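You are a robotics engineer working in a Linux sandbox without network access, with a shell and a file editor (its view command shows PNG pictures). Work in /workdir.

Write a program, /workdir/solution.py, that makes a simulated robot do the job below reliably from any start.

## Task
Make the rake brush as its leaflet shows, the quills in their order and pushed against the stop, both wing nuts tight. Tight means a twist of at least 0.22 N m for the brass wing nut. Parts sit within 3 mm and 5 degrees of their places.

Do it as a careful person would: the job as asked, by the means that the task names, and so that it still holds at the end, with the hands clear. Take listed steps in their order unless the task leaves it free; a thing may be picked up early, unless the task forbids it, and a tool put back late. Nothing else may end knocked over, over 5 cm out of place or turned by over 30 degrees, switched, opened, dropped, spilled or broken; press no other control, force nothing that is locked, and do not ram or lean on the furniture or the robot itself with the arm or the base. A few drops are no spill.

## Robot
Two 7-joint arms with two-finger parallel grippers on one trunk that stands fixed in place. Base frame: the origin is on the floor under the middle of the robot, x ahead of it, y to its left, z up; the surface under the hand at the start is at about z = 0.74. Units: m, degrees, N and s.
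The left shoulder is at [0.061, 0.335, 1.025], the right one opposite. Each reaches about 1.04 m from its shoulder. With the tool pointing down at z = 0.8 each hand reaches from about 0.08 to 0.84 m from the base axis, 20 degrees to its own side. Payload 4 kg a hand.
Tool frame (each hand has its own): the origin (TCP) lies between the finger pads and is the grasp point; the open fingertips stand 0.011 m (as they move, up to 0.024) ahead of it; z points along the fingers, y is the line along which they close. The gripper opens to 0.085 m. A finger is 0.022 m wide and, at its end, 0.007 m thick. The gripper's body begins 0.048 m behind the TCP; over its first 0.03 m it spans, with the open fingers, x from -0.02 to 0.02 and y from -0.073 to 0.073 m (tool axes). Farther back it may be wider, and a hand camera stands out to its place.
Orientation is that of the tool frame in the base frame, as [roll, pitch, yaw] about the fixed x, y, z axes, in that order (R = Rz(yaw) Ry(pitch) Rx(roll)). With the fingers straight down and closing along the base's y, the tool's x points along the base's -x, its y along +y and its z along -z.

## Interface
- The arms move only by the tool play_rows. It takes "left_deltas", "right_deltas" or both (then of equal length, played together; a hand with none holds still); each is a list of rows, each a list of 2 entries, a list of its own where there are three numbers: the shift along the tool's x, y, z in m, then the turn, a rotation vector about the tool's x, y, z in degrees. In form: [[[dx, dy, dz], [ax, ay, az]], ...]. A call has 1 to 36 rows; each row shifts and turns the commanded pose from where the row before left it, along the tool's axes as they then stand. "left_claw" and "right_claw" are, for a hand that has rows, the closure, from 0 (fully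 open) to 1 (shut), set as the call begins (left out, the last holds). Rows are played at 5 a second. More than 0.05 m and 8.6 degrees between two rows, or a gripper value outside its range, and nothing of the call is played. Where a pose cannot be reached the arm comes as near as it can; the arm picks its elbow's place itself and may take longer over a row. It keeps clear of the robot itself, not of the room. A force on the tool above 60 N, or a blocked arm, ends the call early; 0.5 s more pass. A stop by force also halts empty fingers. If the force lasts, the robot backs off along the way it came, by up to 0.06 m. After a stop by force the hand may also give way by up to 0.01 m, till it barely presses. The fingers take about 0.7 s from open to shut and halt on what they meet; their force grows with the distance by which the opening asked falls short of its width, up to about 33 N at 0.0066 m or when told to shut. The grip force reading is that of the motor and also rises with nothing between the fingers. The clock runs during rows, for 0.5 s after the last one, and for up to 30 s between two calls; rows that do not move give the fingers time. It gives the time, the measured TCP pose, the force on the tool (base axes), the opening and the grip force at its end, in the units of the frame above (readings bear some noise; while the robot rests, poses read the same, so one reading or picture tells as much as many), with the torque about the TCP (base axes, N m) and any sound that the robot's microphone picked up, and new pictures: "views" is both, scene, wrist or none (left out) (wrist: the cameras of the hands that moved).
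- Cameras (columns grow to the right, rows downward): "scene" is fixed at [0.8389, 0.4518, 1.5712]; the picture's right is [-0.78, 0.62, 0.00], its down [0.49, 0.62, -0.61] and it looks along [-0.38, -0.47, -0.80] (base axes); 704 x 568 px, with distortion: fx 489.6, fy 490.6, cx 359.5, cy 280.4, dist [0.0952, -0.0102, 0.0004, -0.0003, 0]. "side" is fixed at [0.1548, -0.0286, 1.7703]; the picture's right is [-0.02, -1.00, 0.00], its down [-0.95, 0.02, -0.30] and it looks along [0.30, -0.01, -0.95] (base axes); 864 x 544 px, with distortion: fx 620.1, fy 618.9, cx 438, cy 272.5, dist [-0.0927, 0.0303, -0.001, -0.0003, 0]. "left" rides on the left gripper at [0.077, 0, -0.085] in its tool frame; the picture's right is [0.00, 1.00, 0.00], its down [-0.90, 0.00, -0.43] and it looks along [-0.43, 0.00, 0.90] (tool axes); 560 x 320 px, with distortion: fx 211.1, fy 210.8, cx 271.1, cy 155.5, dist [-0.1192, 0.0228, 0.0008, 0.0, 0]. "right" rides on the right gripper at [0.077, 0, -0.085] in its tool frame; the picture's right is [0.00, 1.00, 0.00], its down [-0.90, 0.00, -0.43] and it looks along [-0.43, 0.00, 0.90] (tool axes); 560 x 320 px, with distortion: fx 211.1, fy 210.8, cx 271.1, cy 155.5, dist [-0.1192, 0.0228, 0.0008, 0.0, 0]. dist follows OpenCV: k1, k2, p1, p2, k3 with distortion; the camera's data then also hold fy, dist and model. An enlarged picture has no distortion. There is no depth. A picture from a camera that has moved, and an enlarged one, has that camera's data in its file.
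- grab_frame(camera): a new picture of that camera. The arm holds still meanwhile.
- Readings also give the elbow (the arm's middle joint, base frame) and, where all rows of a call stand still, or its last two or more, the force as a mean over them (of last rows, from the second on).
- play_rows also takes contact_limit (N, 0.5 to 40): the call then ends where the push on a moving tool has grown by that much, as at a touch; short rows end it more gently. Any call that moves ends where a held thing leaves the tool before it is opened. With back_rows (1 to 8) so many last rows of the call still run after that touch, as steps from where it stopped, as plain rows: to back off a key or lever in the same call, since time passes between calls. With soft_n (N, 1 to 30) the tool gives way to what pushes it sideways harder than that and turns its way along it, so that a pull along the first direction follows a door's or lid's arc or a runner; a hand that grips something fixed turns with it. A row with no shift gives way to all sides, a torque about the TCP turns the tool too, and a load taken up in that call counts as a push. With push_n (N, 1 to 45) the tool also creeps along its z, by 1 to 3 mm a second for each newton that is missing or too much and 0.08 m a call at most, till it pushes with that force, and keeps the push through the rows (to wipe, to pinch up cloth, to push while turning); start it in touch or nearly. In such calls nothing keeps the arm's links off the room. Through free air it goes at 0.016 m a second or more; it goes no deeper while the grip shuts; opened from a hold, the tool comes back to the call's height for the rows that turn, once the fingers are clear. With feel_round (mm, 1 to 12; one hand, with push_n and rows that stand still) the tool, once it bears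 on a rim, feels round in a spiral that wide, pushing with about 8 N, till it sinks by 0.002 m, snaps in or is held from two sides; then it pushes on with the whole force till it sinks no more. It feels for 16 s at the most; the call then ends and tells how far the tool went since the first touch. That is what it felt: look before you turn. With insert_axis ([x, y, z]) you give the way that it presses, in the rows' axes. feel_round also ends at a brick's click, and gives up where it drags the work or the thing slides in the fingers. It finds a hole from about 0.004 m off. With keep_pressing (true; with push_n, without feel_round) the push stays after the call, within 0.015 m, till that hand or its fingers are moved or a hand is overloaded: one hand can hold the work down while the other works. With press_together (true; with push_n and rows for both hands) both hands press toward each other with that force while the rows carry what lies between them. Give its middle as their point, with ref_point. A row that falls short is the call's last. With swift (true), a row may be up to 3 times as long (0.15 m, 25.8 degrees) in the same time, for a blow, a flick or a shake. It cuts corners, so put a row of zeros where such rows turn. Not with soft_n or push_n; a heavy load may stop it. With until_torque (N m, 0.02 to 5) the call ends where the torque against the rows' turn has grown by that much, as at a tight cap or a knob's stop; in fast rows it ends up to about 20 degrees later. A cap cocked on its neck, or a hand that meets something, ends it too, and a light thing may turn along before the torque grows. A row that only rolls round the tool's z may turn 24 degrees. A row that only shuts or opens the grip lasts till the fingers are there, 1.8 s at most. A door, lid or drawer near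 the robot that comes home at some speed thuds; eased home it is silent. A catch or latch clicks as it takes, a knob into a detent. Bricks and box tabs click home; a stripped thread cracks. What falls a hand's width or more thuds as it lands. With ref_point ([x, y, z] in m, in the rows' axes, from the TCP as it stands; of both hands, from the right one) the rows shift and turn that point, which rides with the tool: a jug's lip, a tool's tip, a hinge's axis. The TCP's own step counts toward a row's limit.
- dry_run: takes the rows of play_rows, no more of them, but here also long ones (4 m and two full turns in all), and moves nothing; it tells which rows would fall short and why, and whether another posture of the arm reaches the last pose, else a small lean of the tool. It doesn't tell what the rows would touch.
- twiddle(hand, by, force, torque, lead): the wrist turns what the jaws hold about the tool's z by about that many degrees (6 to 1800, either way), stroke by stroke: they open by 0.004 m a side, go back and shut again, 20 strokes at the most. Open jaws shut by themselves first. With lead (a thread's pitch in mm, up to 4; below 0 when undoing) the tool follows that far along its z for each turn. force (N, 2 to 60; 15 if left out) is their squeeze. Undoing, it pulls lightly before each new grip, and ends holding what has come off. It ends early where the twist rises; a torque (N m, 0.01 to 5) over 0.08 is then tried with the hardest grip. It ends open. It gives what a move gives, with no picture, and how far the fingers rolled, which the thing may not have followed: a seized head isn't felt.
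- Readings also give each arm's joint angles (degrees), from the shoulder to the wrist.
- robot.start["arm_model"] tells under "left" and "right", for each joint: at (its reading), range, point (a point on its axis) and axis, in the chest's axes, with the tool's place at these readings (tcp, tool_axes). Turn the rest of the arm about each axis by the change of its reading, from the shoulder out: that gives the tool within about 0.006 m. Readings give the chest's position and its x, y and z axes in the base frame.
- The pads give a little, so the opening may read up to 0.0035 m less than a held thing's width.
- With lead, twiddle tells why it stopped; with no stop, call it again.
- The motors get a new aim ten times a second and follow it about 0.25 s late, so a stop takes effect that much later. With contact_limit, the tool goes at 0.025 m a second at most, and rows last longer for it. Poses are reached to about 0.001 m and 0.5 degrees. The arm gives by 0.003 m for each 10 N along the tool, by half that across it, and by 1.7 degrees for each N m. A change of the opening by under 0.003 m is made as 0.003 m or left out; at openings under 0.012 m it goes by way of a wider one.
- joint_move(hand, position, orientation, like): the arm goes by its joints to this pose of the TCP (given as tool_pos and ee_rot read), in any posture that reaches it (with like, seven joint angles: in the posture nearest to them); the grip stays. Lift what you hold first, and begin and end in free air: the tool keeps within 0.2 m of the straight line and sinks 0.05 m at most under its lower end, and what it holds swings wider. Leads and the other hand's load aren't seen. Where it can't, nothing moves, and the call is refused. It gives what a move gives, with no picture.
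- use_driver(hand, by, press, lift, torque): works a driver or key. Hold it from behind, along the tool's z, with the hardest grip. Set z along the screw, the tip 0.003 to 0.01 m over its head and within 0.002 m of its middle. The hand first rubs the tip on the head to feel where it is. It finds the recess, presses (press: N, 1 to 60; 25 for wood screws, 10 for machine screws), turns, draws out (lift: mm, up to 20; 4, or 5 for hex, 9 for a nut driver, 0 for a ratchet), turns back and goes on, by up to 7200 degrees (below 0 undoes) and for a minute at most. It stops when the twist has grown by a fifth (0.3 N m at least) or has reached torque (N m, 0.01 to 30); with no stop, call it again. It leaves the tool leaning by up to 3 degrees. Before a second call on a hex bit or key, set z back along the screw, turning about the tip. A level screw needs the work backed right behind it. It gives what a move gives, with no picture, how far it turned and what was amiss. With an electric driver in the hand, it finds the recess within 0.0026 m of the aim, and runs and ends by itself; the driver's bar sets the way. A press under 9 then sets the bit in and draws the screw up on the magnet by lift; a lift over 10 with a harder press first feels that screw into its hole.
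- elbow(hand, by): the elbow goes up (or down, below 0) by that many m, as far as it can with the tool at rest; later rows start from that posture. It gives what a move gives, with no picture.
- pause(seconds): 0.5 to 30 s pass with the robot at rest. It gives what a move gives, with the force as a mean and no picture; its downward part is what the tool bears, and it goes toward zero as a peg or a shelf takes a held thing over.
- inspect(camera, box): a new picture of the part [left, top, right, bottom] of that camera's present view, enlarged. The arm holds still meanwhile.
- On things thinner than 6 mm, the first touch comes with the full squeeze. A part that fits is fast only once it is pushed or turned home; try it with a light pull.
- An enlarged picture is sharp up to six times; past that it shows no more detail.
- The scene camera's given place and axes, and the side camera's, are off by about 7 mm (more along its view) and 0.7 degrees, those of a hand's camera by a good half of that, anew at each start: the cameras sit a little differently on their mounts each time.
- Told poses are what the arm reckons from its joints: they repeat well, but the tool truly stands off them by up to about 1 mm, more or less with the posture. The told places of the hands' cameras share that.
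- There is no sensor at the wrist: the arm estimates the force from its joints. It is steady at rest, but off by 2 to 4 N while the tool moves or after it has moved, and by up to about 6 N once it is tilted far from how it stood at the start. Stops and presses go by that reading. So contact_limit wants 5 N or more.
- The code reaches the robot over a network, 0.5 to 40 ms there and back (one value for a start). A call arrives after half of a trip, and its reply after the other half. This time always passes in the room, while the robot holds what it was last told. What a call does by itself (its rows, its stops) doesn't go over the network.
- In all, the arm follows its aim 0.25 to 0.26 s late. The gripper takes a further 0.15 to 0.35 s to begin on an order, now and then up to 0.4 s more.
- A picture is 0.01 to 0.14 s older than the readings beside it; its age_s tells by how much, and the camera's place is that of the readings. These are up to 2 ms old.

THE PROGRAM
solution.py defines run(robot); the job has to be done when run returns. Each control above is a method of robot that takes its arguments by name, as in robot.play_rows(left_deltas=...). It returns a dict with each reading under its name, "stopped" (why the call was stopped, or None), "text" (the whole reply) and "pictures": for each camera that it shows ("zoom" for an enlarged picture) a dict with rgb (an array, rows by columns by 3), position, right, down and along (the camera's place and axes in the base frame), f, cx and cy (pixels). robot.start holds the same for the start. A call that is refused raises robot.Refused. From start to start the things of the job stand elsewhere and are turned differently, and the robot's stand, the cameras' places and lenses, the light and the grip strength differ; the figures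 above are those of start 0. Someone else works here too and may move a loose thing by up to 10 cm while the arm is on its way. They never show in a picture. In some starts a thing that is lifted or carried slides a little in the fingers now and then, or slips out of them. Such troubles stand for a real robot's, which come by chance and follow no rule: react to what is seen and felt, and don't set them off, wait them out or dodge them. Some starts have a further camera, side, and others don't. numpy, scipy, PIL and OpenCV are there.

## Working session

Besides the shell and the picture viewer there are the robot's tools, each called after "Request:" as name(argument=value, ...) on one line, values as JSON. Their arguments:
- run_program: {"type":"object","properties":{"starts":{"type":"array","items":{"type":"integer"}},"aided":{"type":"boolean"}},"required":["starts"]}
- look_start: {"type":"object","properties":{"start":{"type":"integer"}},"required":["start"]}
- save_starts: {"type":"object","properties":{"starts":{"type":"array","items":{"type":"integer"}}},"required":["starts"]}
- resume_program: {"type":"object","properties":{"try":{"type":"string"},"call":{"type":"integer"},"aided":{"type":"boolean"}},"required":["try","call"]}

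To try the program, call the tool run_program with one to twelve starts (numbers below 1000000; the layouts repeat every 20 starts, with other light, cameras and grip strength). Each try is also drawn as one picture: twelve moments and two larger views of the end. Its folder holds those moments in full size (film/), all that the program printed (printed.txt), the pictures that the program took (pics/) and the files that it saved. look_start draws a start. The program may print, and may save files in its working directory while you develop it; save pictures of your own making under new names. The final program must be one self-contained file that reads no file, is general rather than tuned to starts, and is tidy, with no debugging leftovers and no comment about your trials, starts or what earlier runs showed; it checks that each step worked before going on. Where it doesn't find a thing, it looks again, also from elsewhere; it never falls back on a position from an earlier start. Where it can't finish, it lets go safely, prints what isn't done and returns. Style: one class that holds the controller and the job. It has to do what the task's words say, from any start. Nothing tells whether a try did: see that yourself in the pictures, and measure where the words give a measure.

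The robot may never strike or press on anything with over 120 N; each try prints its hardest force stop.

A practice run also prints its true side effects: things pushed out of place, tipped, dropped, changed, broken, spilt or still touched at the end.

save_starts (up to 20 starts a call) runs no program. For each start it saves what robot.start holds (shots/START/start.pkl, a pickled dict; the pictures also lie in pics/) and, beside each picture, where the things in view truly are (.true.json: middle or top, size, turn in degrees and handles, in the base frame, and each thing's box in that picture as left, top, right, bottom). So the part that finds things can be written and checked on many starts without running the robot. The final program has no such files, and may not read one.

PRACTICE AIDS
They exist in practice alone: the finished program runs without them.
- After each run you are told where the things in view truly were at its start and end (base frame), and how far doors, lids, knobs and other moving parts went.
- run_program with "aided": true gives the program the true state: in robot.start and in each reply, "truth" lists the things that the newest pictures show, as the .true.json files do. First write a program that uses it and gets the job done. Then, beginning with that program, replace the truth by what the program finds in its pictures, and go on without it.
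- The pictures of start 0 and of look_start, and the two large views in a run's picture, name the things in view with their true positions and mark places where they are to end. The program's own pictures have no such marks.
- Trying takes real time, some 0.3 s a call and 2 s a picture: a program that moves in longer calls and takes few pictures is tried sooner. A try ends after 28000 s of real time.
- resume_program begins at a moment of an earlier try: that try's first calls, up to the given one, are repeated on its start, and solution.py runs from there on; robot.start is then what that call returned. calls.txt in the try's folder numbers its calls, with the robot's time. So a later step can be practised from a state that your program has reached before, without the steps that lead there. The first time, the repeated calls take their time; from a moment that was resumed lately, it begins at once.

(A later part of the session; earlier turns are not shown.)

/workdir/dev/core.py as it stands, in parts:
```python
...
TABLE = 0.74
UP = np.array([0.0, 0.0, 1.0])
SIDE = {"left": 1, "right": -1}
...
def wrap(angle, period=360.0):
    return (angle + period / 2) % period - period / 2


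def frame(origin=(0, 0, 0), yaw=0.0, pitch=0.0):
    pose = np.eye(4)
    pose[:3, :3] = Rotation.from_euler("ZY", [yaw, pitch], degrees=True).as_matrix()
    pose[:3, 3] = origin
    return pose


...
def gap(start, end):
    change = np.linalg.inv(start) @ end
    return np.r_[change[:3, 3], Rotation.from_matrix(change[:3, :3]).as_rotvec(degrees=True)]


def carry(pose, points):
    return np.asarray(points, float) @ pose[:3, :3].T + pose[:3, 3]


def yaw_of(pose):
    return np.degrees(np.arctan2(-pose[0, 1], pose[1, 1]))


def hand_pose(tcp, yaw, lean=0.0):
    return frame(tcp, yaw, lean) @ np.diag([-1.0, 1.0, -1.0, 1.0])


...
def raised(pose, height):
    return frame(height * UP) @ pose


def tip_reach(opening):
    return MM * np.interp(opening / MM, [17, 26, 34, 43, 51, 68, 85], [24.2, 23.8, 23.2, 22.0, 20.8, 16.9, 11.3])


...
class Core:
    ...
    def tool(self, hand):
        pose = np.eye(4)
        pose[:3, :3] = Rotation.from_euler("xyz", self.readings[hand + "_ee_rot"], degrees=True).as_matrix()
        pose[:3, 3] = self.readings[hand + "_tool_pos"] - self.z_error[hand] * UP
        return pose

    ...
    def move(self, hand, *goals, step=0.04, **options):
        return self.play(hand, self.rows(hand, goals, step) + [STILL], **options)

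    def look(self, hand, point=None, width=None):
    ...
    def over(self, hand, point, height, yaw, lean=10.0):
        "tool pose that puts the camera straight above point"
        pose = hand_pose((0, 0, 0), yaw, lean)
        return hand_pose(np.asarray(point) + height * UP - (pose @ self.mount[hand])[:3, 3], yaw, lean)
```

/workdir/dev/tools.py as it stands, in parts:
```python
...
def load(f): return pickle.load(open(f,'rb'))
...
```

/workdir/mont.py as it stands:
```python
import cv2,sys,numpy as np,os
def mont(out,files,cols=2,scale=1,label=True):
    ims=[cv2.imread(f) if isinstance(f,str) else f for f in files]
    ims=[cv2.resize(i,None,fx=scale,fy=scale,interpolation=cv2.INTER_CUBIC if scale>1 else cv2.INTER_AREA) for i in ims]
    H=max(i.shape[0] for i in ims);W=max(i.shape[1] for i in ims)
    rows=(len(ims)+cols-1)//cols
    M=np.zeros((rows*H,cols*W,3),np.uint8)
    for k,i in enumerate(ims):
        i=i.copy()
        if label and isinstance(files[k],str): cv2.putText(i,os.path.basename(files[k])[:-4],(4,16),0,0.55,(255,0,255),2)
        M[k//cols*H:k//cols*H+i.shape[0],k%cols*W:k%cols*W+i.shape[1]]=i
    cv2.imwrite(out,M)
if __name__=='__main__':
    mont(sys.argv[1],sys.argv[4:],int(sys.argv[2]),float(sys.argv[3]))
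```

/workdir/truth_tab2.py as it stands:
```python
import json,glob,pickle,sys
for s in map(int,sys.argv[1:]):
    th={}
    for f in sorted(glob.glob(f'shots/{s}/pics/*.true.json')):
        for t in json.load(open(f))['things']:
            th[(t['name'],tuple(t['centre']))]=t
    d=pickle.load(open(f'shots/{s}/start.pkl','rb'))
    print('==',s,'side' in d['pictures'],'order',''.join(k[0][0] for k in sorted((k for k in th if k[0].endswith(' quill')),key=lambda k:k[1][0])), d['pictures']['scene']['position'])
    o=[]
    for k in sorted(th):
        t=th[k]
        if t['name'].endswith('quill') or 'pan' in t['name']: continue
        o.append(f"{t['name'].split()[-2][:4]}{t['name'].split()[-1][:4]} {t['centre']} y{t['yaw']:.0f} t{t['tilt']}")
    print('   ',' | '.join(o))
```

View /workdir/start0/pics/000_scene.png

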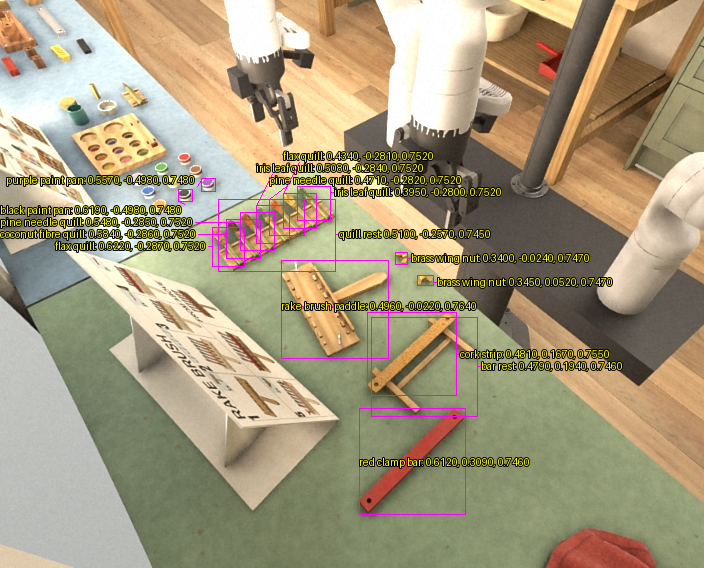

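View /workdir/v/a.png

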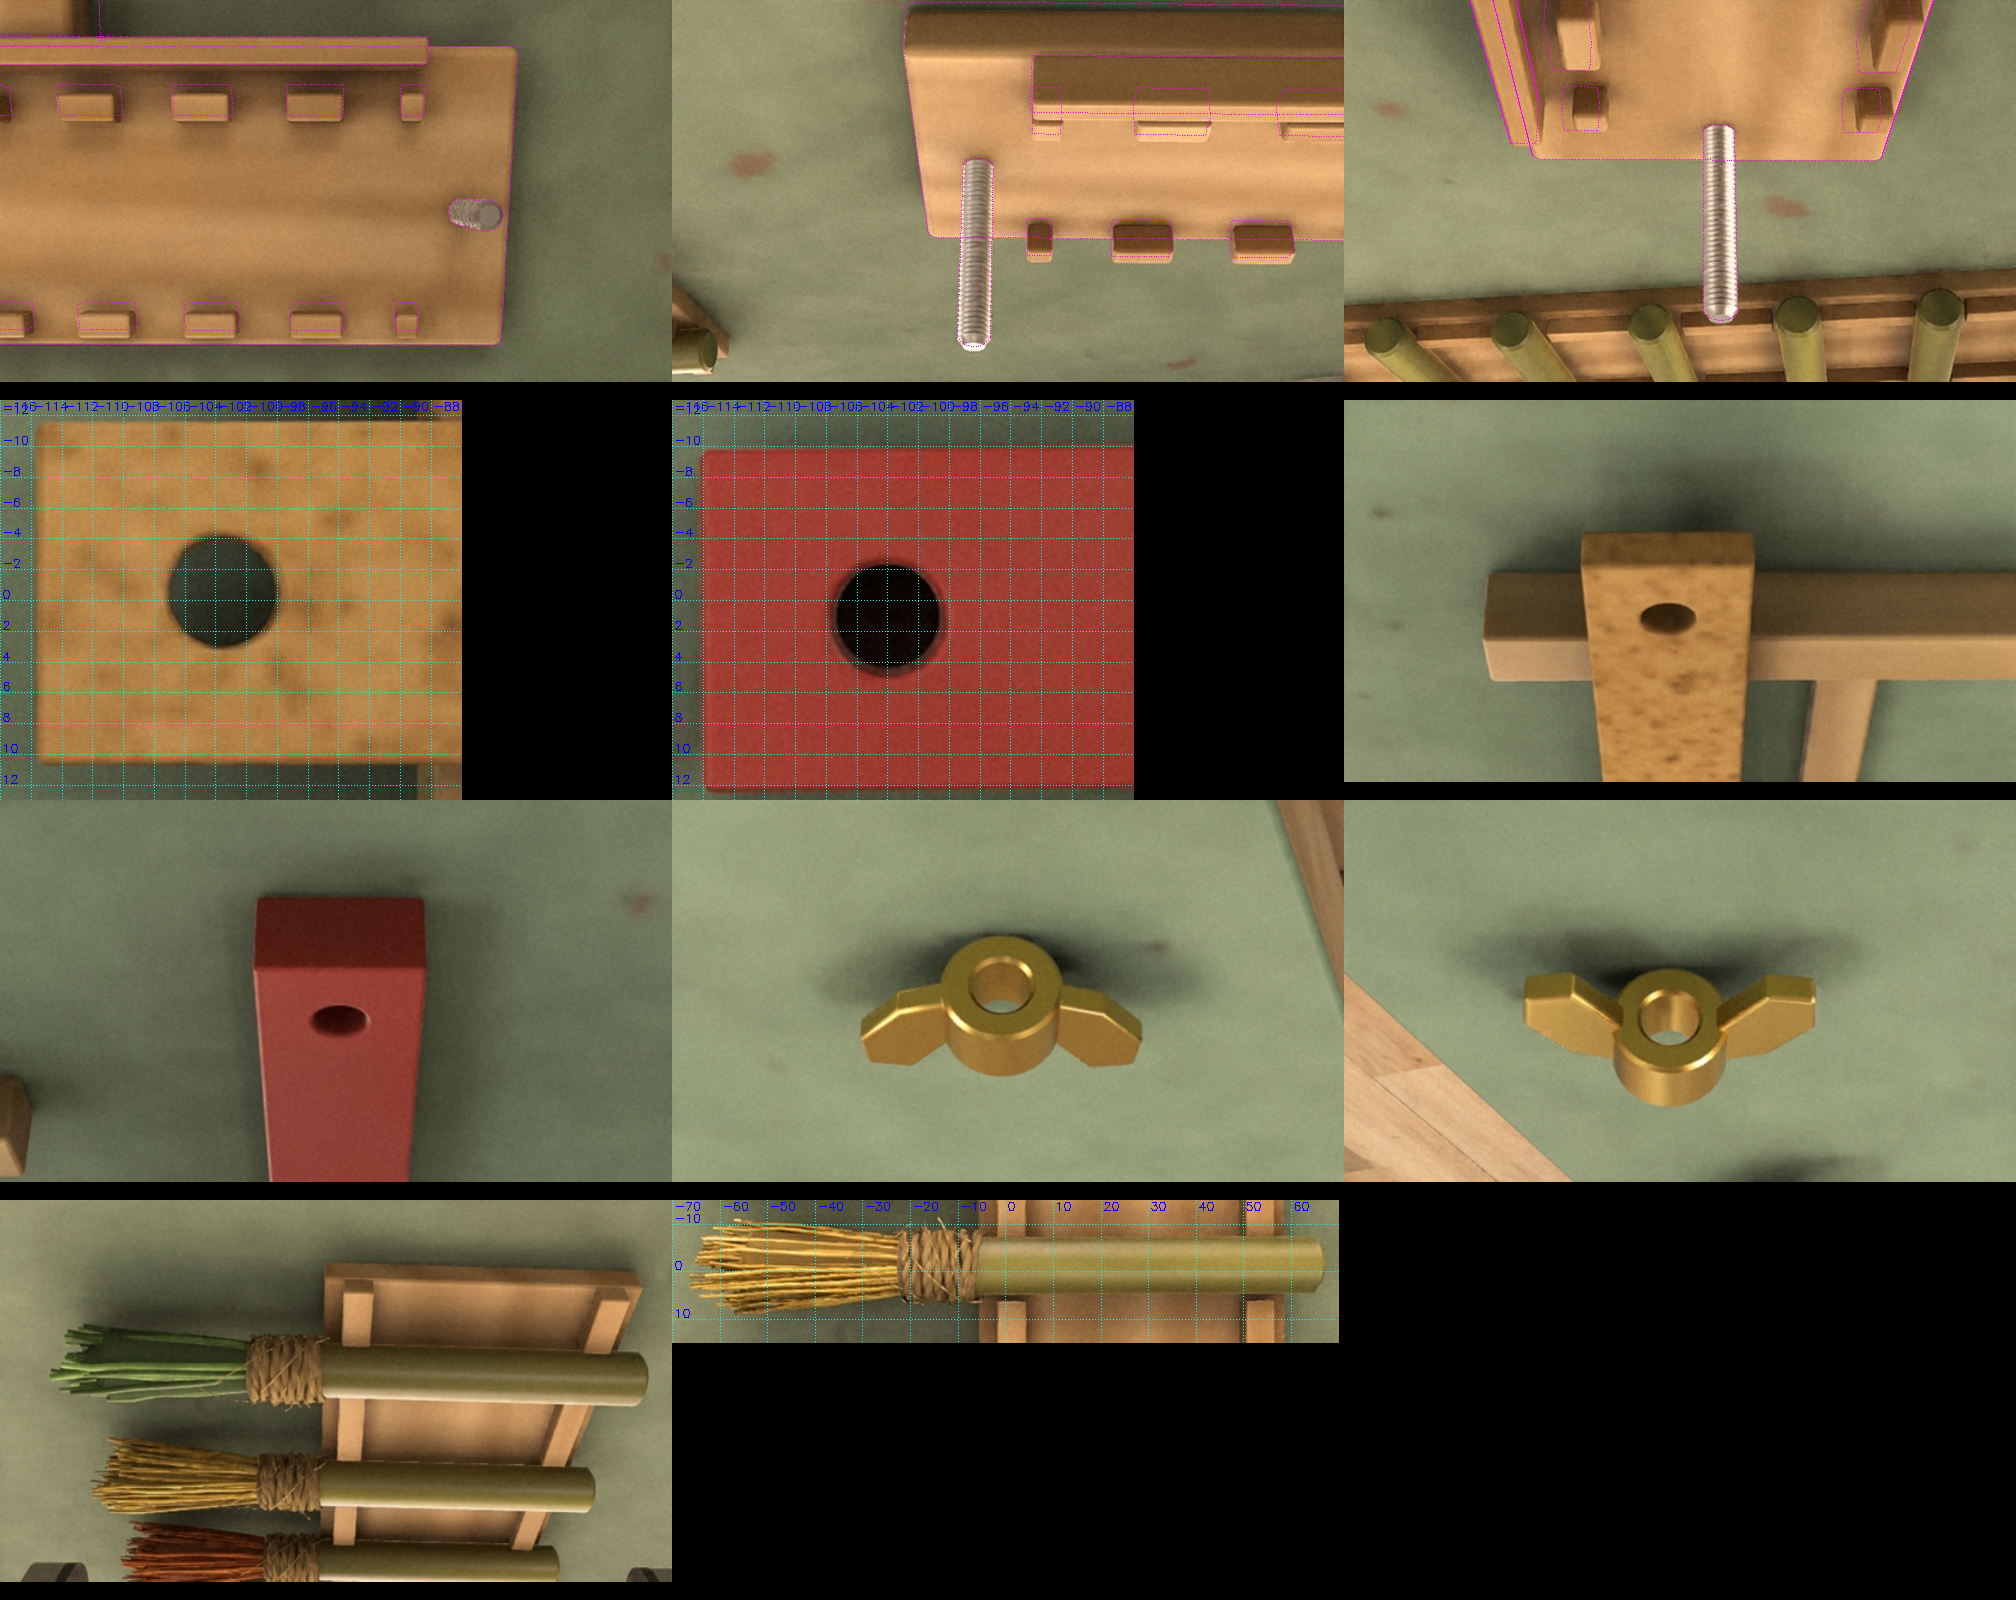

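```bash
cd /workdir && python3 truth_tab2.py $(seq 0 19); ls shots/0 shots/0/pics; python3 -c "
import json
d=json.load(open('shots/0/pics/000_scene.true.json'))
for t in d['things']: print(t)
" | cut -c1-330
```

```text
== 0 True order ifpipcf [0.8389 0.4518 1.5712]
    barrest [0.479, 0.194, 0.746] y-85 t0 | wingnut [0.34, -0.024, 0.747] y81 t90 | wingnut [0.345, 0.052, 0.747] y160 t90 | corkstri [0.481, 0.167, 0.755] y5 t0 | quilrest [0.51, -0.257, 0.745] y-92 t0 | bruspadd [0.496, -0.022, 0.764] y-100 t0 | clambar [0.612, 0.309, 0.746] y-177 t0
== 1 True order ifpipcf [-0.1181  0.3254  1.4801]
    barrest [0.473, 0.261, 0.746] y-88 t0 | wingnut [0.276, -0.13, 0.747] y53 t90 | wingnut [0.389, 0.139, 0.747] y-142 t90 | corkstri [0.474, 0.233, 0.755] y2 t0 | quilrest [0.455, -0.221, 0.745] y-89 t0 | brusleaf [0.771, 0.045, 0.873] y-77 t0 | bruspadd [0.417, -0.01, 0.764] y-92 t0 | clambar [0.565, 0.037, 0.746] y-84 t0
== 2 True order ifpipcf [ 0.7762 -0.6042  1.4336]
    barrest [0.449, 0.242, 0.746] y-90 t0 | wingnut [0.345, 0.114, 0.747] y-26 t90 | wingnut [0.546, -0.124, 0.749] y-106 t0 | corkstri [0.449, 0.214, 0.755] y0 t0 | quilrest [0.499, -0.22, 0.745] y-100 t0 | brusleaf [0.757, 0.057, 0.873] y-92 t0 | bruspadd [0.496, 0.012, 0.764] y-81 t0 | clambar [0.455, 0.379, 0.746] y12 t0
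== 3 True order ifpipcf [0.3483 0.5351 1.4159]
    barrest [0.463, 0.097, 0.746] y-99 t0 | wingnut [0.291, -0.055, 0.747] y-72 t90 | wingnut [0.294, -0.201, 0.747] y-40 t90 | corkstri [0.459, 0.069, 0.755] y-9 t0 | bruspadd [0.439, -0.121, 0.764] y-91 t0 | clambar [0.52, 0.164, 0.746] y17 t0
== 4 True order ifpipcf [0.1187 0.7304 1.3564]
    barrest [0.529, 0.195, 0.746] y-90 t0 | wingnut [0.352, 0.13, 0.747] y39 t90 | wingnut [0.426, -0.144, 0.749] y-36 t0 | corkstri [0.529, 0.167, 0.755] y0 t0 | quilrest [0.467, -0.232, 0.745] y-94 t0 | brusleaf [0.781, 0.047, 0.873] y-96 t0 | bruspadd [0.483, -0.037, 0.764] y-101 t0 | clambar [0.496, 0.296, 0.746] y-42 t0
== 5 True order ifpipcf [ 0.3371 -1.4245  1.6935]
    barrest [0.439, 0.192, 0.746] y-80 t0 | wingnut [0.325, -0.152, 0.747] y57 t90 | wingnut [0.343, 0.084, 0.747] y59 t90 | corkstri [0.444, 0.165, 0.755] y10 t0 | quilrest [0.515, -0.223, 0.745] y-90 t0 | brusleaf [0.843, -0.038, 0.873] y-77 t0 | bruspadd [0.516, -0.033, 0.764] y158 t0 | clambar [0.453, 0.279, 0.754] y-34 t5
== 6 True order ifpipcf [ 0.8122 -0.5798  1.4567]
    barrest [0.606, 0.212, 0.746] y-84 t0 | wingnut [0.419, 0.073, 0.747] y52 t90 | wingnut [0.426, 0.003, 0.747] y-76 t90 | corkstri [0.609, 0.184, 0.755] y6 t0 | quilrest [0.543, -0.237, 0.745] y-95 t0 | bruspadd [0.59, -0.006, 0.764] y-7 t0 | clambar [0.603, 0.24, 0.758] y6 t0
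== 7 True order ifpipcf [0.8855 0.496  1.4935]
    barrest [0.469, 0.146, 0.746] y-91 t0 | wingnut [0.336, 0.042, 0.747] y132 t90 | wingnut [0.344, -0.056, 0.747] y-82 t90 | corkstri [0.469, 0.118, 0.755] y-1 t0 | quilrest [0.473, -0.317, 0.745] y-97 t0 | bruspadd [0.494, -0.066, 0.764] y-5 t0 | clambar [0.505, 0.265, 0.753] y-59 t4
== 8 True order ifpipcf [ 1.1000e-03 -1.2396e+00  1.9191e+00]
    barrest [0.425, 0.243, 0.746] y-95 t0 | wingnut [0.304, 0.026, 0.749] y-71 t0 | wingnut [0.358, 0.051, 0.749] y-94 t0 | corkstri [0.423, 0.215, 0.755] y-5 t0 | quilrest [0.421, -0.223, 0.745] y-90 t0 | brusleaf [0.77, 0.095, 0.873] y-82 t0 | bruspadd [0.518, 0.03, 0.764] y-94 t0 | clambar [0.573, 0.355, 0.746] y-5 t0
== 9 True order ifpipcf [0.461  0.7051 1.4767]
    barrest [0.681, 0.218, 0.746] y-83 t0 | wingnut [0.446, -0.024, 0.749] y-56 t0 | wingnut [0.449, 0.167, 0.747] y51 t90 | corkstri [0.685, 0.19, 0.755] y7 t0 | quilrest [0.625, -0.206, 0.745] y-76 t0 | bruspadd [0.641, 0.014, 0.764] y-94 t0 | clambar [0.615, 0.348, 0.746] y41 t0
== 10 True order ifpipcf [0.5141 0.9087 1.5883]
    wingnut [0.434, -0.078, 0.747] y95 t90 | wingnut [0.459, 0.11, 0.747] y69 t90 | corkstri [0.67, 0.096, 0.755] y20 t0 | quilrest [0.636, -0.281, 0.745] y-91 t0 | bruspadd [0.579, -0.098, 0.764] y-83 t0 | clambar [0.644, 0.191, 0.746] y18 t0
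== 11 True order ifpipcf [ 0.0759 -0.5722  1.5206]
    wingnut [0.346, -0.086, 0.749] y-60 t0 | wingnut [0.409, -0.169, 0.747] y-90 t90 | corkstri [0.453, 0.101, 0.755] y11 t0 | quilrest [0.548, -0.321, 0.745] y-88 t0 | bruspadd [0.579, -0.099, 0.764] y93 t0 | clambar [0.542, 0.244, 0.746] y139 t0
== 12 True order ifpipcf [0.9095 0.4045 1.5263]
    barrest [0.522, 0.125, 0.746] y-90 t0 | wingnut [0.349, -0.057, 0.747] y-26 t90 | wingnut [0.402, -0.218, 0.747] y-158 t90 | corkstri [0.522, 0.097, 0.755] y0 t0 | quilrest [0.466, -0.289, 0.745] y-92 t0 | bruspadd [0.494, -0.062, 0.764] y-93 t0 | clambar [0.666, 0.215, 0.746] y172 t0
== 13 True order ifpipcf [-0.0427 -0.3846  1.5731]
    barrest [0.423, 0.185, 0.746] y-82 t0 | wingnut [0.289, -0.126, 0.747] y88 t90 | wingnut [0.315, 0.059, 0.747] y136 t90 | corkstri [0.427, 0.157, 0.755] y8 t0 | quilrest [0.417, -0.234, 0.745] y-91 t0 | brusleaf [0.748, -0.081, 0.873] y-90 t0 | bruspadd [0.456, -0.024, 0.764] y-88 t0 | clambar [0.436, 0.305, 0.746] y6 t0
== 14 True order ifpipcf [-0.1081 -0.3489  1.3747]
    barrest [0.506, 0.214, 0.746] y-90 t0 | wingnut [0.498, -0.122, 0.747] y-173 t90 | wingnut [0.513, 0.114, 0.749] y-73 t0 | corkstri [0.506, 0.186, 0.755] y0 t0 | quilrest [0.529, -0.201, 0.745] y-84 t0 | bruspadd [0.52, 0.02, 0.764] y-90 t0 | clambar [0.556, 0.388, 0.746] y-19 t0
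== 15 True order ifpipcf [0.031  0.3224 1.6054]
    barrest [0.477, 0.14, 0.746] y-92 t0 | wingnut [0.344, -0.22, 0.747] y-138 t90 | wingnut [0.344, -0.01, 0.747] y-148 t90 | corkstri [0.476, 0.112, 0.755] y-2 t0 | quilrest [0.47, -0.308, 0.745] y-91 t0 | brusleaf [0.763, -0.173, 0.873] y-85 t0 | bruspadd [0.498, -0.095, 0.764] y-79 t0 | clambar [0.483, 0.205, 0.753] y-152 t4
== 16 True order ifpipcf [ 0.8054 -0.6091  1.4425]
    barrest [0.577, 0.172, 0.746] y-89 t0 | wingnut [0.406, 0.12, 0.747] y85 t90 | wingnut [0.452, -0.118, 0.749] y-44 t0 | corkstri [0.578, 0.144, 0.755] y1 t0 | quilrest [0.52, -0.249, 0.745] y-97 t0 | bruspadd [0.523, -0.051, 0.764] y-82 t0 | clambar [0.569, 0.299, 0.746] y169 t0
== 17 True order ifpipcf [ 0.4024 -0.8898  1.3655]
    barrest [0.522, 0.07, 0.746] y-90 t0 | wingnut [0.352, -0.214, 0.747] y2 t90 | wingnut [0.381, -0.093, 0.747] y165 t90 | corkstri [0.522, 0.042, 0.755] y0 t0 | quilrest [0.483, -0.365, 0.745] y-81 t0 | bruspadd [0.568, -0.108, 0.764] y-3 t0 | clambar [0.596, 0.206, 0.746] y27 t0
== 18 True order ifpipcf [-0.0288  0.3244  1.5871]
    barrest [0.456, 0.139, 0.746] y-90 t0 | wingnut [0.25, 0.097, 0.747] y173 t90 | wingnut [0.256, -0.03, 0.747] y-7 t90 | corkstri [0.456, 0.111, 0.755] y0 t0 | quilrest [0.445, -0.291, 0.745] y-99 t0 | brusleaf [0.712, -0.105, 0.873] y-86 t0 | bruspadd [0.412, -0.07, 0.764] y-95 t0 | clambar [0.42, 0.196, 0.746] y159 t0
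== 19 True order ifpipcf [0.4022 0.7485 1.3591]
    barrest [0.573, 0.261, 0.746] y-89 t0 | wingnut [0.341, 0.045, 0.747] y73 t90 | wingnut [0.353, -0.06, 0.747] y-85 t90 | corkstri [0.574, 0.233, 0.755] y1 t0 | quilrest [0.48, -0.217, 0.745] y-90 t0 | brusleaf [0.796, -0.048, 0.873] y-99 t0 | bruspadd [0.49, 0.014, 0.764] y-97 t0 | clambar [0.575, 0.307, 0.758] y9 t0
shots/0:
pics
start.pkl

shots/0/pics:
000_left.json
000_left.png
000_left.true.json
000_right.json
000_right.png
000_right.true.json
000_scene.json
000_scene.png
000_scene.true.json
000_side.json
000_side.png
000_side.true.json
{'name': 'rake brush paddle', 'centre': [0.496, -0.022, 0.764], 'size': [0.224, 0.195, 0.048], 'yaw': -100.0, 'tilt': 0, 'foot_top_z': [0.74, 0.788], 'box': [281, 260, 388, 358]}
{'name': 'pine needle quill', 'centre': [0.471, -0.282, 0.752], 'size': [0.02, 0.02, 0.127], 'yaw': -2.0, 'tilt': 90, 'foot_top_z': [0.741, 0.763], 'box': [269, 199, 304, 235]}
{'name': 'flax quill', 'centre': [0.622, -0.287, 0.752], 'size': [0.02, 0.02, 0.127], 'yaw': -2.0, 'tilt': 90, 'foot_top_z': [0.741, 0.763], 'box': [212, 227, 244, 266]}
{'name': 'iris leaf quill', 'centre': [0.395, -0.28, 0.752], 'size': [0.02, 0.02, 0.127], 'yaw': -2.0, 'tilt': 90, 'foot_top_z': [0.741, 0.763], 'box': [297, 186, 330, 220]}
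{'name': 'coconut fibre quill', 'centre': [0.584, -0.286, 0.752], 'size': [0.02, 0.02, 0.127], 'yaw': -2.0, 'tilt': 90, 'foot_top_z': [0.741, 0.763], 'box': [226, 219, 260, 258]}
{'name': 'iris leaf quill', 'centre': [0.508, -0.284, 0.752], 'size': [0.02, 0.02, 0.127], 'yaw': -2.0, 'tilt': 90, 'foot_top_z': [0.741, 0.763], 'box': [256, 205, 289, 243]}
{'name': 'flax quill', 'centre': [0.434, -0.281, 0.752], 'size': [0.02, 0.02, 0.127], 'yaw': 178.0, 'tilt': 90, 'foot_top_z': [0.741, 0.763], 'box': [283, 193, 316, 228]}
{'name': 'pine needle quill', 'centre': [0.548, -0.285, 0.752], 'size': [0.02, 0.02, 0.127], 'yaw': 178.0, 'tilt': 90, 'foot_top_z': [0.741, 0.763], 'box': [240, 212, 274, 250]}
{'name': 'cork strip', 'centre': [0.481, 0.167, 0.755], 'size': [0.224, 0.022, 0.006], 'yaw': 5.0, 'tilt': 0, 'foot_top_z': [0.752, 0.758], 'box': [367, 312, 456, 395]}
{'name': 'red clamp bar', 'centre': [0.612, 0.309, 0.746], 'size': [0.224, 0.022, 0.012], 'yaw': -177.0, 'tilt': 0, 'foot_top_z': [0.74, 0.752], 'box': [359, 408, 465, 514]}
{'name': 'brass wing nut', 'centre': [0.345, 0.052, 0.747], 'size': [0.034, 0.014, 0.018], 'yaw': 160.0, 'tilt': 90, 'foot_top_z': [0.74, 0.754], 'box': [417, 275, 433, 285]}
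{'name': 'brass wing nut', 'centre': [0.34, -0.024, 0.747], 'size': [0.034, 0.014, 0.018], 'yaw': 81.0, 'tilt': 90, 'foot_top_z': [0.74, 0.754], 'box': [395, 252, 407, 264]}
{'name': 'quill rest', 'centre': [0.51, -0.257, 0.745], 'size': [0.066, 0.27, 0.011], 'yaw': -92.0, 'tilt': 0, 'foot_top_z': [0.74, 0.751], 'box': [218, 199, 335, 271]}
{'name': 'bar rest', 'centre': [0.479, 0.194, 0.746], 'size': [0.11, 0.172, 0.012], 'yaw': -85.0, 'tilt': 0, 'foot_top_z': [0.74, 0.752], 'box': [371, 317, 477, 416]}
{'name': 'purple paint pan', 'centre': [0.557, -0.498, 0.748], 'size': [0.028, 0.028, 0.016], 'yaw': -90.0, 'tilt': 0, 'foot_top_z': [0.74, 0.757], 'box': [201, 178, 215, 191]}
{'name': 'black paint pan', 'centre': [0.619, -0.498, 0.748], 'size': [0.028, 0.028, 0.016], 'yaw': -90.0, 'tilt': 0, 'foot_top_z': [0.74, 0.757], 'box': [178, 189, 192, 201]}
```

```bash
cd /workdir && ls runs/002_start0/pics runs/003_start0/pics | head -60; cat runs/002_start0/solution.py | head -60
```

```text
runs/002_start0/pics:
000_left.json
000_left.png
000_right.json
000_right.png
000_scene.json
000_scene.png
000_side.json
000_side.png
004_side.json
004_side.png
005_zoom.json
005_zoom.png
006_zoom.json
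006_zoom.png
007_zoom.json
007_zoom.png
009_left.json
009_left.png
010_zoom.json
010_zoom.png
014_right.json
014_right.png
015_zoom.json
015_zoom.png

runs/003_start0/pics:
000_left.json
000_left.png
000_right.json
000_right.png
000_scene.json
000_scene.png
000_side.json
000_side.png
004_zoom.json
004_zoom.png
005_zoom.json
005_zoom.png
007_right.json
007_right.png
008_right.json
008_right.png
009_zoom.json
009_zoom.png
010_right.json
010_right.png
011_zoom.json
011_zoom.png
015_right.json
015_right.png
016_zoom.json
016_zoom.png
018_right.json
018_right.png
019_zoom.json
019_zoom.png
022_right.json
022_right.png
023_zoom.json
import numpy as np, cv2, pickle
from scipy.spatial.transform import Rotation as Rot
def RR(rpy): return Rot.from_euler('xyz',rpy,degrees=True).as_matrix()
def down(yaw,lean=0):
    "tool down; yaw 0: tool x along -x base. lean>0: fingers point away from camera side"
    return Rot.from_euler('z',yaw,degrees=True).as_matrix()@np.diag([-1.,1,-1])@Rot.from_euler('y',lean,degrees=True).as_matrix()
class B:
    def __init__(s,robot):
        s.r=robot; s.last=robot.start; s.n=0
        s.cmd={h:s.pose(h) for h in('left','right')}
    def pose(s,h): return np.array(s.last[h+'_tool_pos']),RR(s.last[h+'_ee_rot'])
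    def rows(s,p0,R0,p1,R1,step=0.04,ang=8):
        rv=Rot.from_matrix(R0.T@R1).as_rotvec()
        n=int(max(1,np.ceil(np.linalg.norm(p1-p0)/step),np.ceil(np.degrees(np.linalg.norm(rv))/ang)))
        out=[];R=R0
        for i in range(n):
            out.append([(R.T@(p1-p0)/n).tolist(),np.degrees(rv/n).tolist()]); R=R@Rot.from_rotvec(rv/n).as_matrix()
        return out
    def go(s,h,p,R=None,claw=None,step=0.04,ang=8,hold=1,**k):
        p0,R0=s.cmd[h]; p=np.array(p,float); R=R0 if R is None else R
        rows=s.rows(p0,R0,p,R,step,ang)+[[[0,0,0],[0,0,0]]]*hold
        while rows:
            a={h+'_deltas':rows[:36]}; rows=rows[36:]
            if claw is not None: a[h+'_claw']=claw
            s.last=s.r.play_rows(**a,**k)
            if s.last['stopped']: break
        s.cmd[h]=(p,R) if not s.last['stopped'] else s.pose(h)
        q,Q=s.pose(h)
        print(h,'go',np.round(p,4),'err mm',np.round((q-p)*1e3,1),'deg',np.round(np.degrees(Rot.from_matrix(Q@R.T).as_rotvec()),2),s.last['stopped'],'F',s.last[h+'_force'],'open',s.last[h+'_opening'],s.last[h+'_grasp_force'],'t',s.last['clock'])
        return s.last
    def save(s,name,pic):
        cv2.imwrite(name+'.png',pic['rgb'][...,::-1]); pickle.dump(dict(pic,last={k:v for k,v in s.last.items() if k!='pictures'}),open(name+'.pkl','wb'))
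    def shot(s,cam,name=None):
        s.last=s.r.grab_frame(camera=cam); p=s.last['pictures'][cam]
        if name: s.save(name,p)
        return p
    def zoom(s,cam,box,name=None):
        r=s.r.inspect(camera=cam,box=[int(b) for b in box]); p=r['pictures']['zoom']
        if name: s.save(name,p)
        return p
def run(robot):
    b=B(robot)
    print(robot.start.get('truth'))
    b.go('left',[0.35,0.40,1.05],down(0))
    b.go('right',[0.35,-0.40,1.05],down(0))
    r=robot.grab_frame(camera='side'); print(r.keys()); print(r['text'])
    r=robot.inspect(camera='side',box=[280,0,560,175]); print(r.keys(), r['text'], {k:(v if k!='rgb' else v.shape) for k,v in r['pictures']['zoom'].items()})
    b.zoom('side',[280,0,560,175],'leaf')
    b.zoom('side',[370,190,520,320],'pad')
    b.go('left',[0.50,0.05,1.02],down(0,-60))
    b.shot('left','leafl')
    b.zoom('left',[130,40,430,220],'leafz')
    b.go('left',[0.35,0.40,1.05],down(0))
    b.go('right',[0.50,-0.03,0.88],down(0,25))
    b.shot('right','pad_r')
    r=robot.inspect(camera='right',box=[180,100,360,200]); print(r.keys(), r['text'], {k:(v if k!='rgb' else v.shape) for k,v in r['pictures']['zoom'].items()})
```

```bash
cd /workdir && python3 mont.py v/a.png 2 1.3 runs/002_start0/pics/005_zoom.png runs/002_start0/pics/010_zoom.png
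```

```text
(no output)
```

View /workdir/v/a.png

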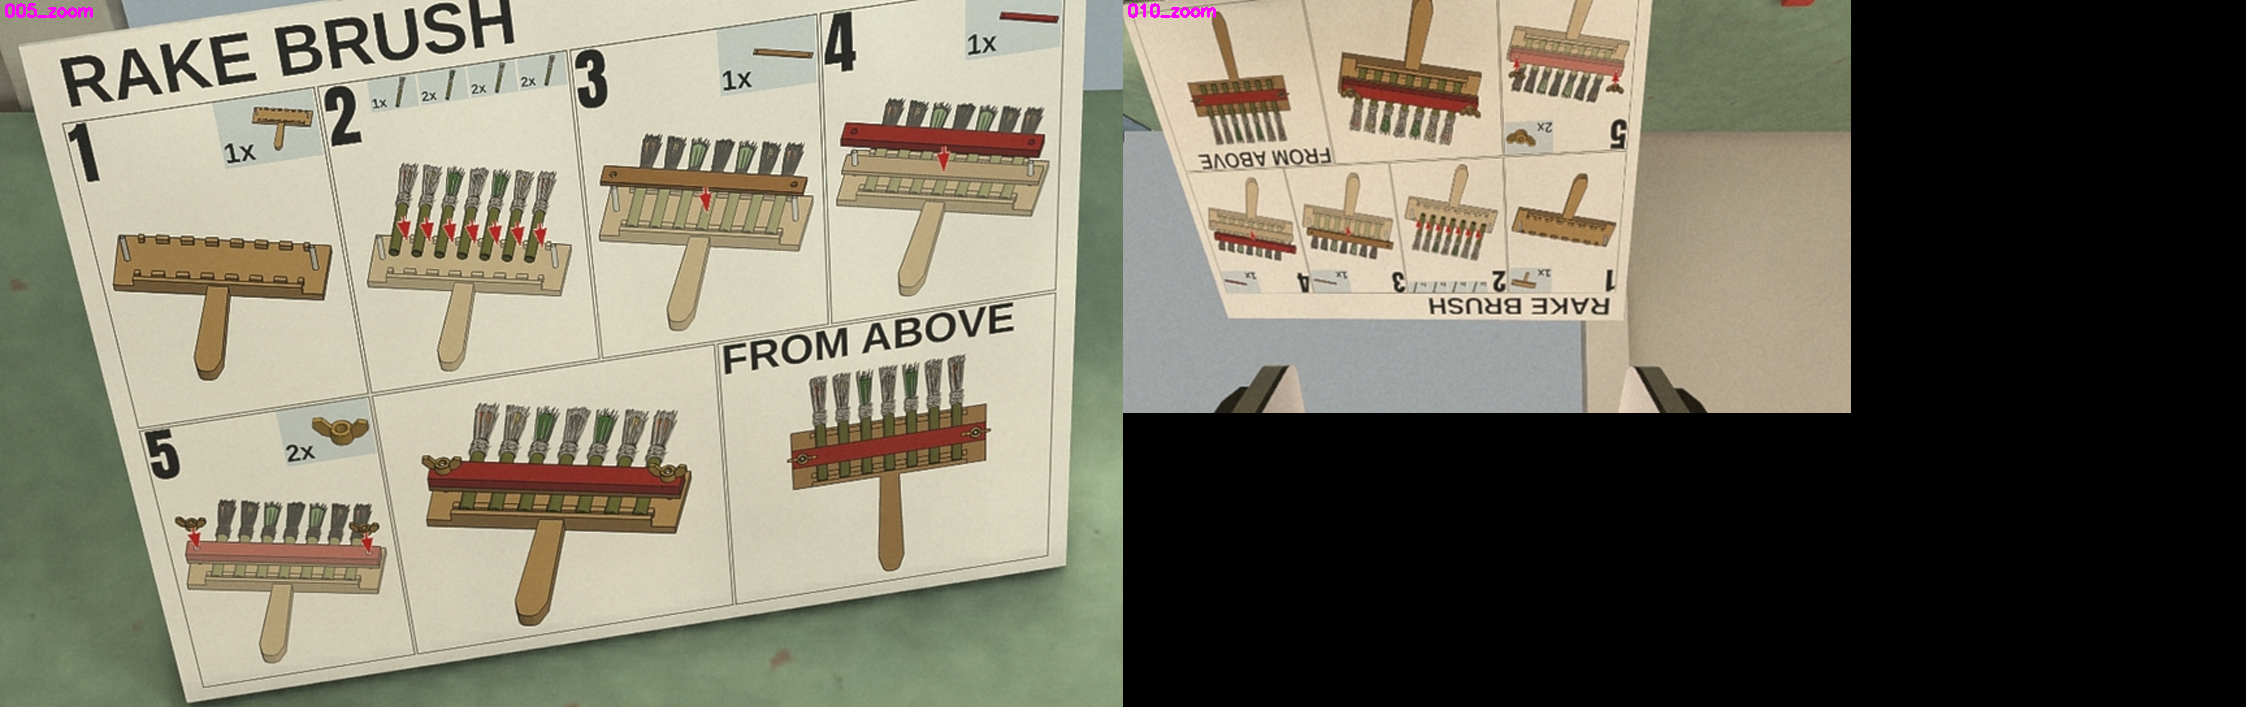

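```bash
cd /workdir && cat > dev/collect2.py <<'EOF'


import pickle
def run(robot):
    c=Core(robot); T={}; out={}
    def note(tr):
        for t in tr or []:
            L=T.setdefault(t['name'],[])
            if not any(np.linalg.norm(np.subtract(t['centre'],u['centre']))<0.004 for u in L): L.append(t)
    note(robot.start['truth'])
    ins=robot.inspect
    class R:
        def __getattr__(s,k): return getattr(robot,k)
        def inspect(s,**k):
            r=ins(**k); note(r.get('truth')); s.truth=r.get('truth'); return r
    c.robot=R()
    def save(name,v): v.truth=c.robot.truth; out[name]=v
    def go(h,*g,**k):
        s=c.move(h,*g,**k); m=gap(g[-1],c.tool(h))
        if s or np.abs(m[:3]).max()>0.003 or np.abs(m[3:]).max()>1: print('MISS',len(out),h,s,np.round(m[:3]*1e3,1),np.round(m[3:],1),c.readings[h+'_joint angles'])
    def hop(h,goal,**k):
        a=c.aim[h]; z=max(a[2,3],goal[2,3],TABLE+0.10)
        go(h,raised(a,z-a[2,3]),raised(goal,z-goal[2,3]),goal,**k)
    park={h:hand_pose((0.30,0.48*SIDE[h],1.04),0) for h in SIDE}
    def survey(h):
        for i,x in enumerate((0.36,0.60)):
            p=np.array([x,0.17*SIDE[h],TABLE]); go(h,c.over(h,p,0.40,0)); save('sv_%s%d'%(h,i),c.look(h,p,0.66))
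    def top(h,name,p,H,yaw,w,**k):
        hop(h,c.over(h,p,H,yaw),**k); save(name,c.look(h,p,w))
    def pre(h,name,p,yaw,op,w,back=0.0):
        hop(h,hand_pose(np.array(p)+(0.03+tip_reach(op))*UP,yaw),opening=op); save(name,c.look(h,carry(frame(p,yaw),(-back,0,0)),w))
    def paddle():
        t=T['rake brush paddle'][-1]; return frame([*t['centre'][:2],TABLE],t['yaw'])@frame((0,0.0645,0))
    def cal(h):
        P=paddle(); mid=carry(P,(0,-0.02,0.01))
        for i,(dy,H) in enumerate([(0,.22),(90,.30),(180,.22)]):
            top(h,'cal_%s%d'%(h,i),mid,H,dy*SIDE[h],H*1.65)
    go('right',park['right']); survey('left'); go('left',park['left']); survey('right')
    h='right'
    if 'rake brush leaflet' in T: pass
    L=[v for k,v in T.items() if 'leaflet' in k]
    if L:
        t=L[0][-1]; q=np.array(t['centre'])+[-0.02,0,0]; P=hand_pose((0,0,0),0,-35); al=(P@c.mount[h])[:3,2]
        go(h,hand_pose(q-al*0.33-(P@c.mount[h])[:3,3],0,-35))
        for i,dy in enumerate((-0.13,0.0)): save('leaf%d'%i,c.look(h,q+[-0.03,dy,-0.05],0.2))
        go(h,c.over(h,(0.5,-0.1,TABLE),0.38,0))
    cal(h)
    Q=sorted([t for k,v in T.items() if k.endswith(' quill') for t in v],key=lambda t:t['centre'][0]); ry=wrap(Q[0]['yaw'],180)
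    top(h,'quills',np.mean([q['centre'] for q in Q],0),0.22,ry-90,0.34)
    for i in (0,4):
        p=carry(frame(Q[i]['centre'],ry),(0,0.021,0)); pre(h,'quillpre%d'%i,p,ry-90,0.026,0.2,0.02)
    P=paddle(); pre(h,'slot',carry(P,(0.026,0.012,0.02)),yaw_of(P)+90,0.012,0.25,0.02)
    go(h,raised(c.aim[h],0.15),park[h],opening=0.085)
    h='left'; cal(h)
    for n,k in(('cork','cork strip'),('bar','red clamp bar')):
        t=T[k][-1]; y=wrap(t['yaw']-60,180)+60; p=np.array(t['centre'])
        top(h,n+'top',p,0.27,y,0.5,opening=0.085); pre(h,n+'pre',carry(frame(p,y),(-0.012,0,0)),y,0.04,0.3,0.04)
    for i,t in enumerate(T['brass wing nut'][:2]):
        p=np.array(t['centre']); top(h,'nuttop%d'%i,p,0.2,90,0.1,opening=0.085); pre(h,'nutpre%d'%i,p,wrap(t['yaw']-90-90,180)+90,0.05,0.08)
    go(h,raised(c.aim[h],0.15),park[h])
    pickle.dump((out,T),open('data.pkl','wb'))
    print({k:len(v) for k,v in T.items() if 'nut' in k or 'bar' in k or 'cork' in k or 'padd' in k or 'quill' in k}.values())
EOF
cat dev/core.py dev/collect2.py > solution.py
```

```text
(no output)
```

Request:
run_program(starts=[1,5], aided=true)

```text
start 1: the program ran to its end; ended at 81 s after 52 calls; force stops 0; side effects: none; picture: runs/007_start1/film.png
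truly, at the start (base frame, m): rake brush paddle middle [0.417, -0.01, 0.764], turned -92.0 degrees; pine needle quill middle [0.417, -0.248, 0.752], turned 1.0 degrees; flax quill middle [0.569, -0.246, 0.752], turned 1.0 degrees; iris leaf quill middle [0.341, -0.249, 0.752], turned 1.0 degrees; coconut fibre quill middle [0.531, -0.247, 0.752], turned 1.0 degrees; iris leaf quill middle [0.455, -0.247, 0.752], turned 1.0 degrees; flax quill middle [0.381, -0.248, 0.752], turned -179.0 degrees; pine needle quill middle [0.495, -0.247, 0.752], turned -179.0 degrees; cork strip middle [0.474, 0.233, 0.755], turned 2.0 degrees; red clamp bar middle [0.565, 0.037, 0.746], turned -84.0 degrees; brass wing nut middle [0.389, 0.139, 0.747], turned -142.0 degrees; brass wing nut middle [0.276, -0.13, 0.747], turned 53.0 degrees; rake brush leaflet middle [0.771, 0.045, 0.873], turned -77.0 degrees; bar rest middle [0.473, 0.261, 0.746], turned -88.0 degrees; quill rest middle [0.455, -0.221, 0.745], turned -89.0 degrees; purple paint pan middle [0.507, -0.448, 0.748], turned -90.0 degrees
truly, at the end (base frame, m): rake brush paddle middle [0.417, -0.01, 0.764], turned -92.0 degrees; pine needle quill middle [0.417, -0.248, 0.752], turned 1.0 degrees; flax quill middle [0.569, -0.246, 0.752], turned 1.0 degrees; iris leaf quill middle [0.341, -0.249, 0.752], turned 1.0 degrees; coconut fibre quill middle [0.531, -0.247, 0.752], turned 1.0 degrees; iris leaf quill middle [0.455, -0.247, 0.752], turned 1.0 degrees; flax quill middle [0.381, -0.248, 0.752], turned -179.0 degrees; pine needle quill middle [0.495, -0.247, 0.752], turned -179.0 degrees; cork strip middle [0.474, 0.233, 0.755], turned 2.0 degrees; red clamp bar middle [0.565, 0.037, 0.746], turned -84.0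 degrees; brass wing nut middle [0.389, 0.139, 0.747], turned -142.0 degrees; brass wing nut middle [0.276, -0.13, 0.747], turned 53.0 degrees; brown paint pan middle [0.507, -0.508, 0.748], turned -90.0 degrees; purple paint pan middle [0.507, -0.448, 0.748], turned -90.0 degrees; red paint pan middle [0.507, -0.568, 0.748], turned -90.0 degrees; yellow paint pan middle [0.569, -0.508, 0.748], turned -90.0 degrees
MISS 1 left None [17.8 -0.4  4.2] [-0.  -0.1  0. ] [13.5, 57.6, -3.8, 14.6, 0.6, 117.4, 164.4]
MISS 3 right None [53.9 -1.  10.5] [-0. -0.  0.] [175.5, -60.8, 95.2, 37.9, 60.7, 117.6, 141.4]
MISS 4 right None [ -22.  -102.9   -4.5] [-0.1 20.9  0.2] [175.4, -53.4, 95.6, 70.1, 66.4, 91.4, 114.7]
MISS 6 right None [-22.2  30.2  -6.6] [ -0.5 -18.1   0.5] [175.2, -53.6, 97.6, 65.5, 60.7, 94.2, 119.2]
MISS 6 right None [ -34.9  -59.6 -162.1] [ -0.5 -18.1   1. ] [175.1, -53.5, 97.6, 65.4, 60.7, 94.4, 118.9]
MISS 7 right None [ 12.8 125.5 -72.6] [  1.6 -14.5 -89.3] [175.5, -53.4, 98.0, 65.0, 61.0, 94.9, 119.2]
MISS 8 right None [ 207.5   61.4 -120. ] [   2.7   -1.  -174.6] [175.4, -54.4, 95.7, 65.4, 62.6, 96.3, 113.6]
dict_values([1, 2, 2, 2, 1, 1, 1, 2, 1, 1])

start 5: the program ran to its end; ended at 98 s after 53 calls; force stops 0; side effects: none; picture: runs/007_start5/film.png
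truly, at the start (base frame, m): rake brush paddle middle [0.516, -0.033, 0.764], turned 158.0 degrees; pine needle quill middle [0.477, -0.249, 0.752], turned 0.0 degrees; flax quill middle [0.629, -0.25, 0.752], turned 0.0 degrees; iris leaf quill middle [0.401, -0.249, 0.752], turned 0.0 degrees; coconut fibre quill middle [0.591, -0.25, 0.752], turned 0.0 degrees; iris leaf quill middle [0.515, -0.249, 0.752], turned 0.0 degrees; flax quill middle [0.44, -0.249, 0.752], turned 180.0 degrees; pine needle quill middle [0.554, -0.249, 0.752], turned 180.0 degrees; cork strip middle [0.444, 0.165, 0.755], turned 10.0 degrees; red clamp bar middle [0.453, 0.279, 0.754], turned -34.0 degrees; brass wing nut middle [0.343, 0.084, 0.747], turned 59.0 degrees; brass wing nut middle [0.325, -0.152, 0.747], turned 57.0 degrees; bar rest middle [0.439, 0.192, 0.746], turned -80.0 degrees; quill rest middle [0.515, -0.223, 0.745], turned -90.0 degrees; purple paint pan middle [0.557, -0.498, 0.748], turned -90.0 degrees; rake brush leaflet middle [0.843, -0.038, 0.873], turned -77.0 degrees
truly, at the end (base frame, m): rake brush paddle middle [0.516, -0.033, 0.764], turned 158.0 degrees; pine needle quill middle [0.477, -0.249, 0.752], turned 0.0 degrees; flax quill middle [0.629, -0.25, 0.752], turned 0.0 degrees; iris leaf quill middle [0.401, -0.249, 0.752], turned 0.0 degrees; coconut fibre quill middle [0.591, -0.25, 0.752], turned 0.0 degrees; iris leaf quill middle [0.515, -0.249, 0.752], turned 0.0 degrees; flax quill middle [0.44, -0.249, 0.752], turned 180.0 degrees; pine needle quill middle [0.554, -0.249, 0.752], turned 180.0 degrees; cork strip middle [0.444, 0.165, 0.755], turned 10.0 degrees; red clamp bar middle [0.453, 0.279, 0.754], turned -34.0 degrees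; brass wing nut middle [0.343, 0.084, 0.747], turned 59.0 degrees; brass wing nut middle [0.325, -0.152, 0.747], turned 57.0 degrees; purple paint pan middle [0.557, -0.498, 0.748], turned -90.0 degrees; brown paint pan middle [0.557, -0.558, 0.748], turned -90.0 degrees; red paint pan middle [0.557, -0.618, 0.748], turned -90.0 degrees; red t-shirt middle [0.539, 0.671, 0.756], its own corners (two of the hem, then the upper outer ends) [[0.467, 0.622, 0.742], [0.643, 0.555, 0.752], [0.623, 0.658, 0.749], [0.561, 0.781, 0.741]], the middle of its top edge [0.624, 0.629, 0.746], 36% lying open
MISS 1 left None [19.9 -0.2  3.8] [ 0.1 -0.  -0. ] [12.4, 58.1, -15.1, 14.0, 10.2, 117.8, 162.5]
MISS 3 right None [23.6 -0.4  3.7] [-0.  -0.2  0. ] [8.8, 58.9, -44.1, 17.1, 34.9, 117.4, 157.2]
MISS 13 left None [  40.7   26.1 -161.1] [ 0.1 -0.6 -0.3] [32.6, 60.9, -32.7, 10.3, 23.6, 117.5, 138.5]
dict_values([1, 2, 2, 2, 1, 1, 1, 2, 1, 1])
```

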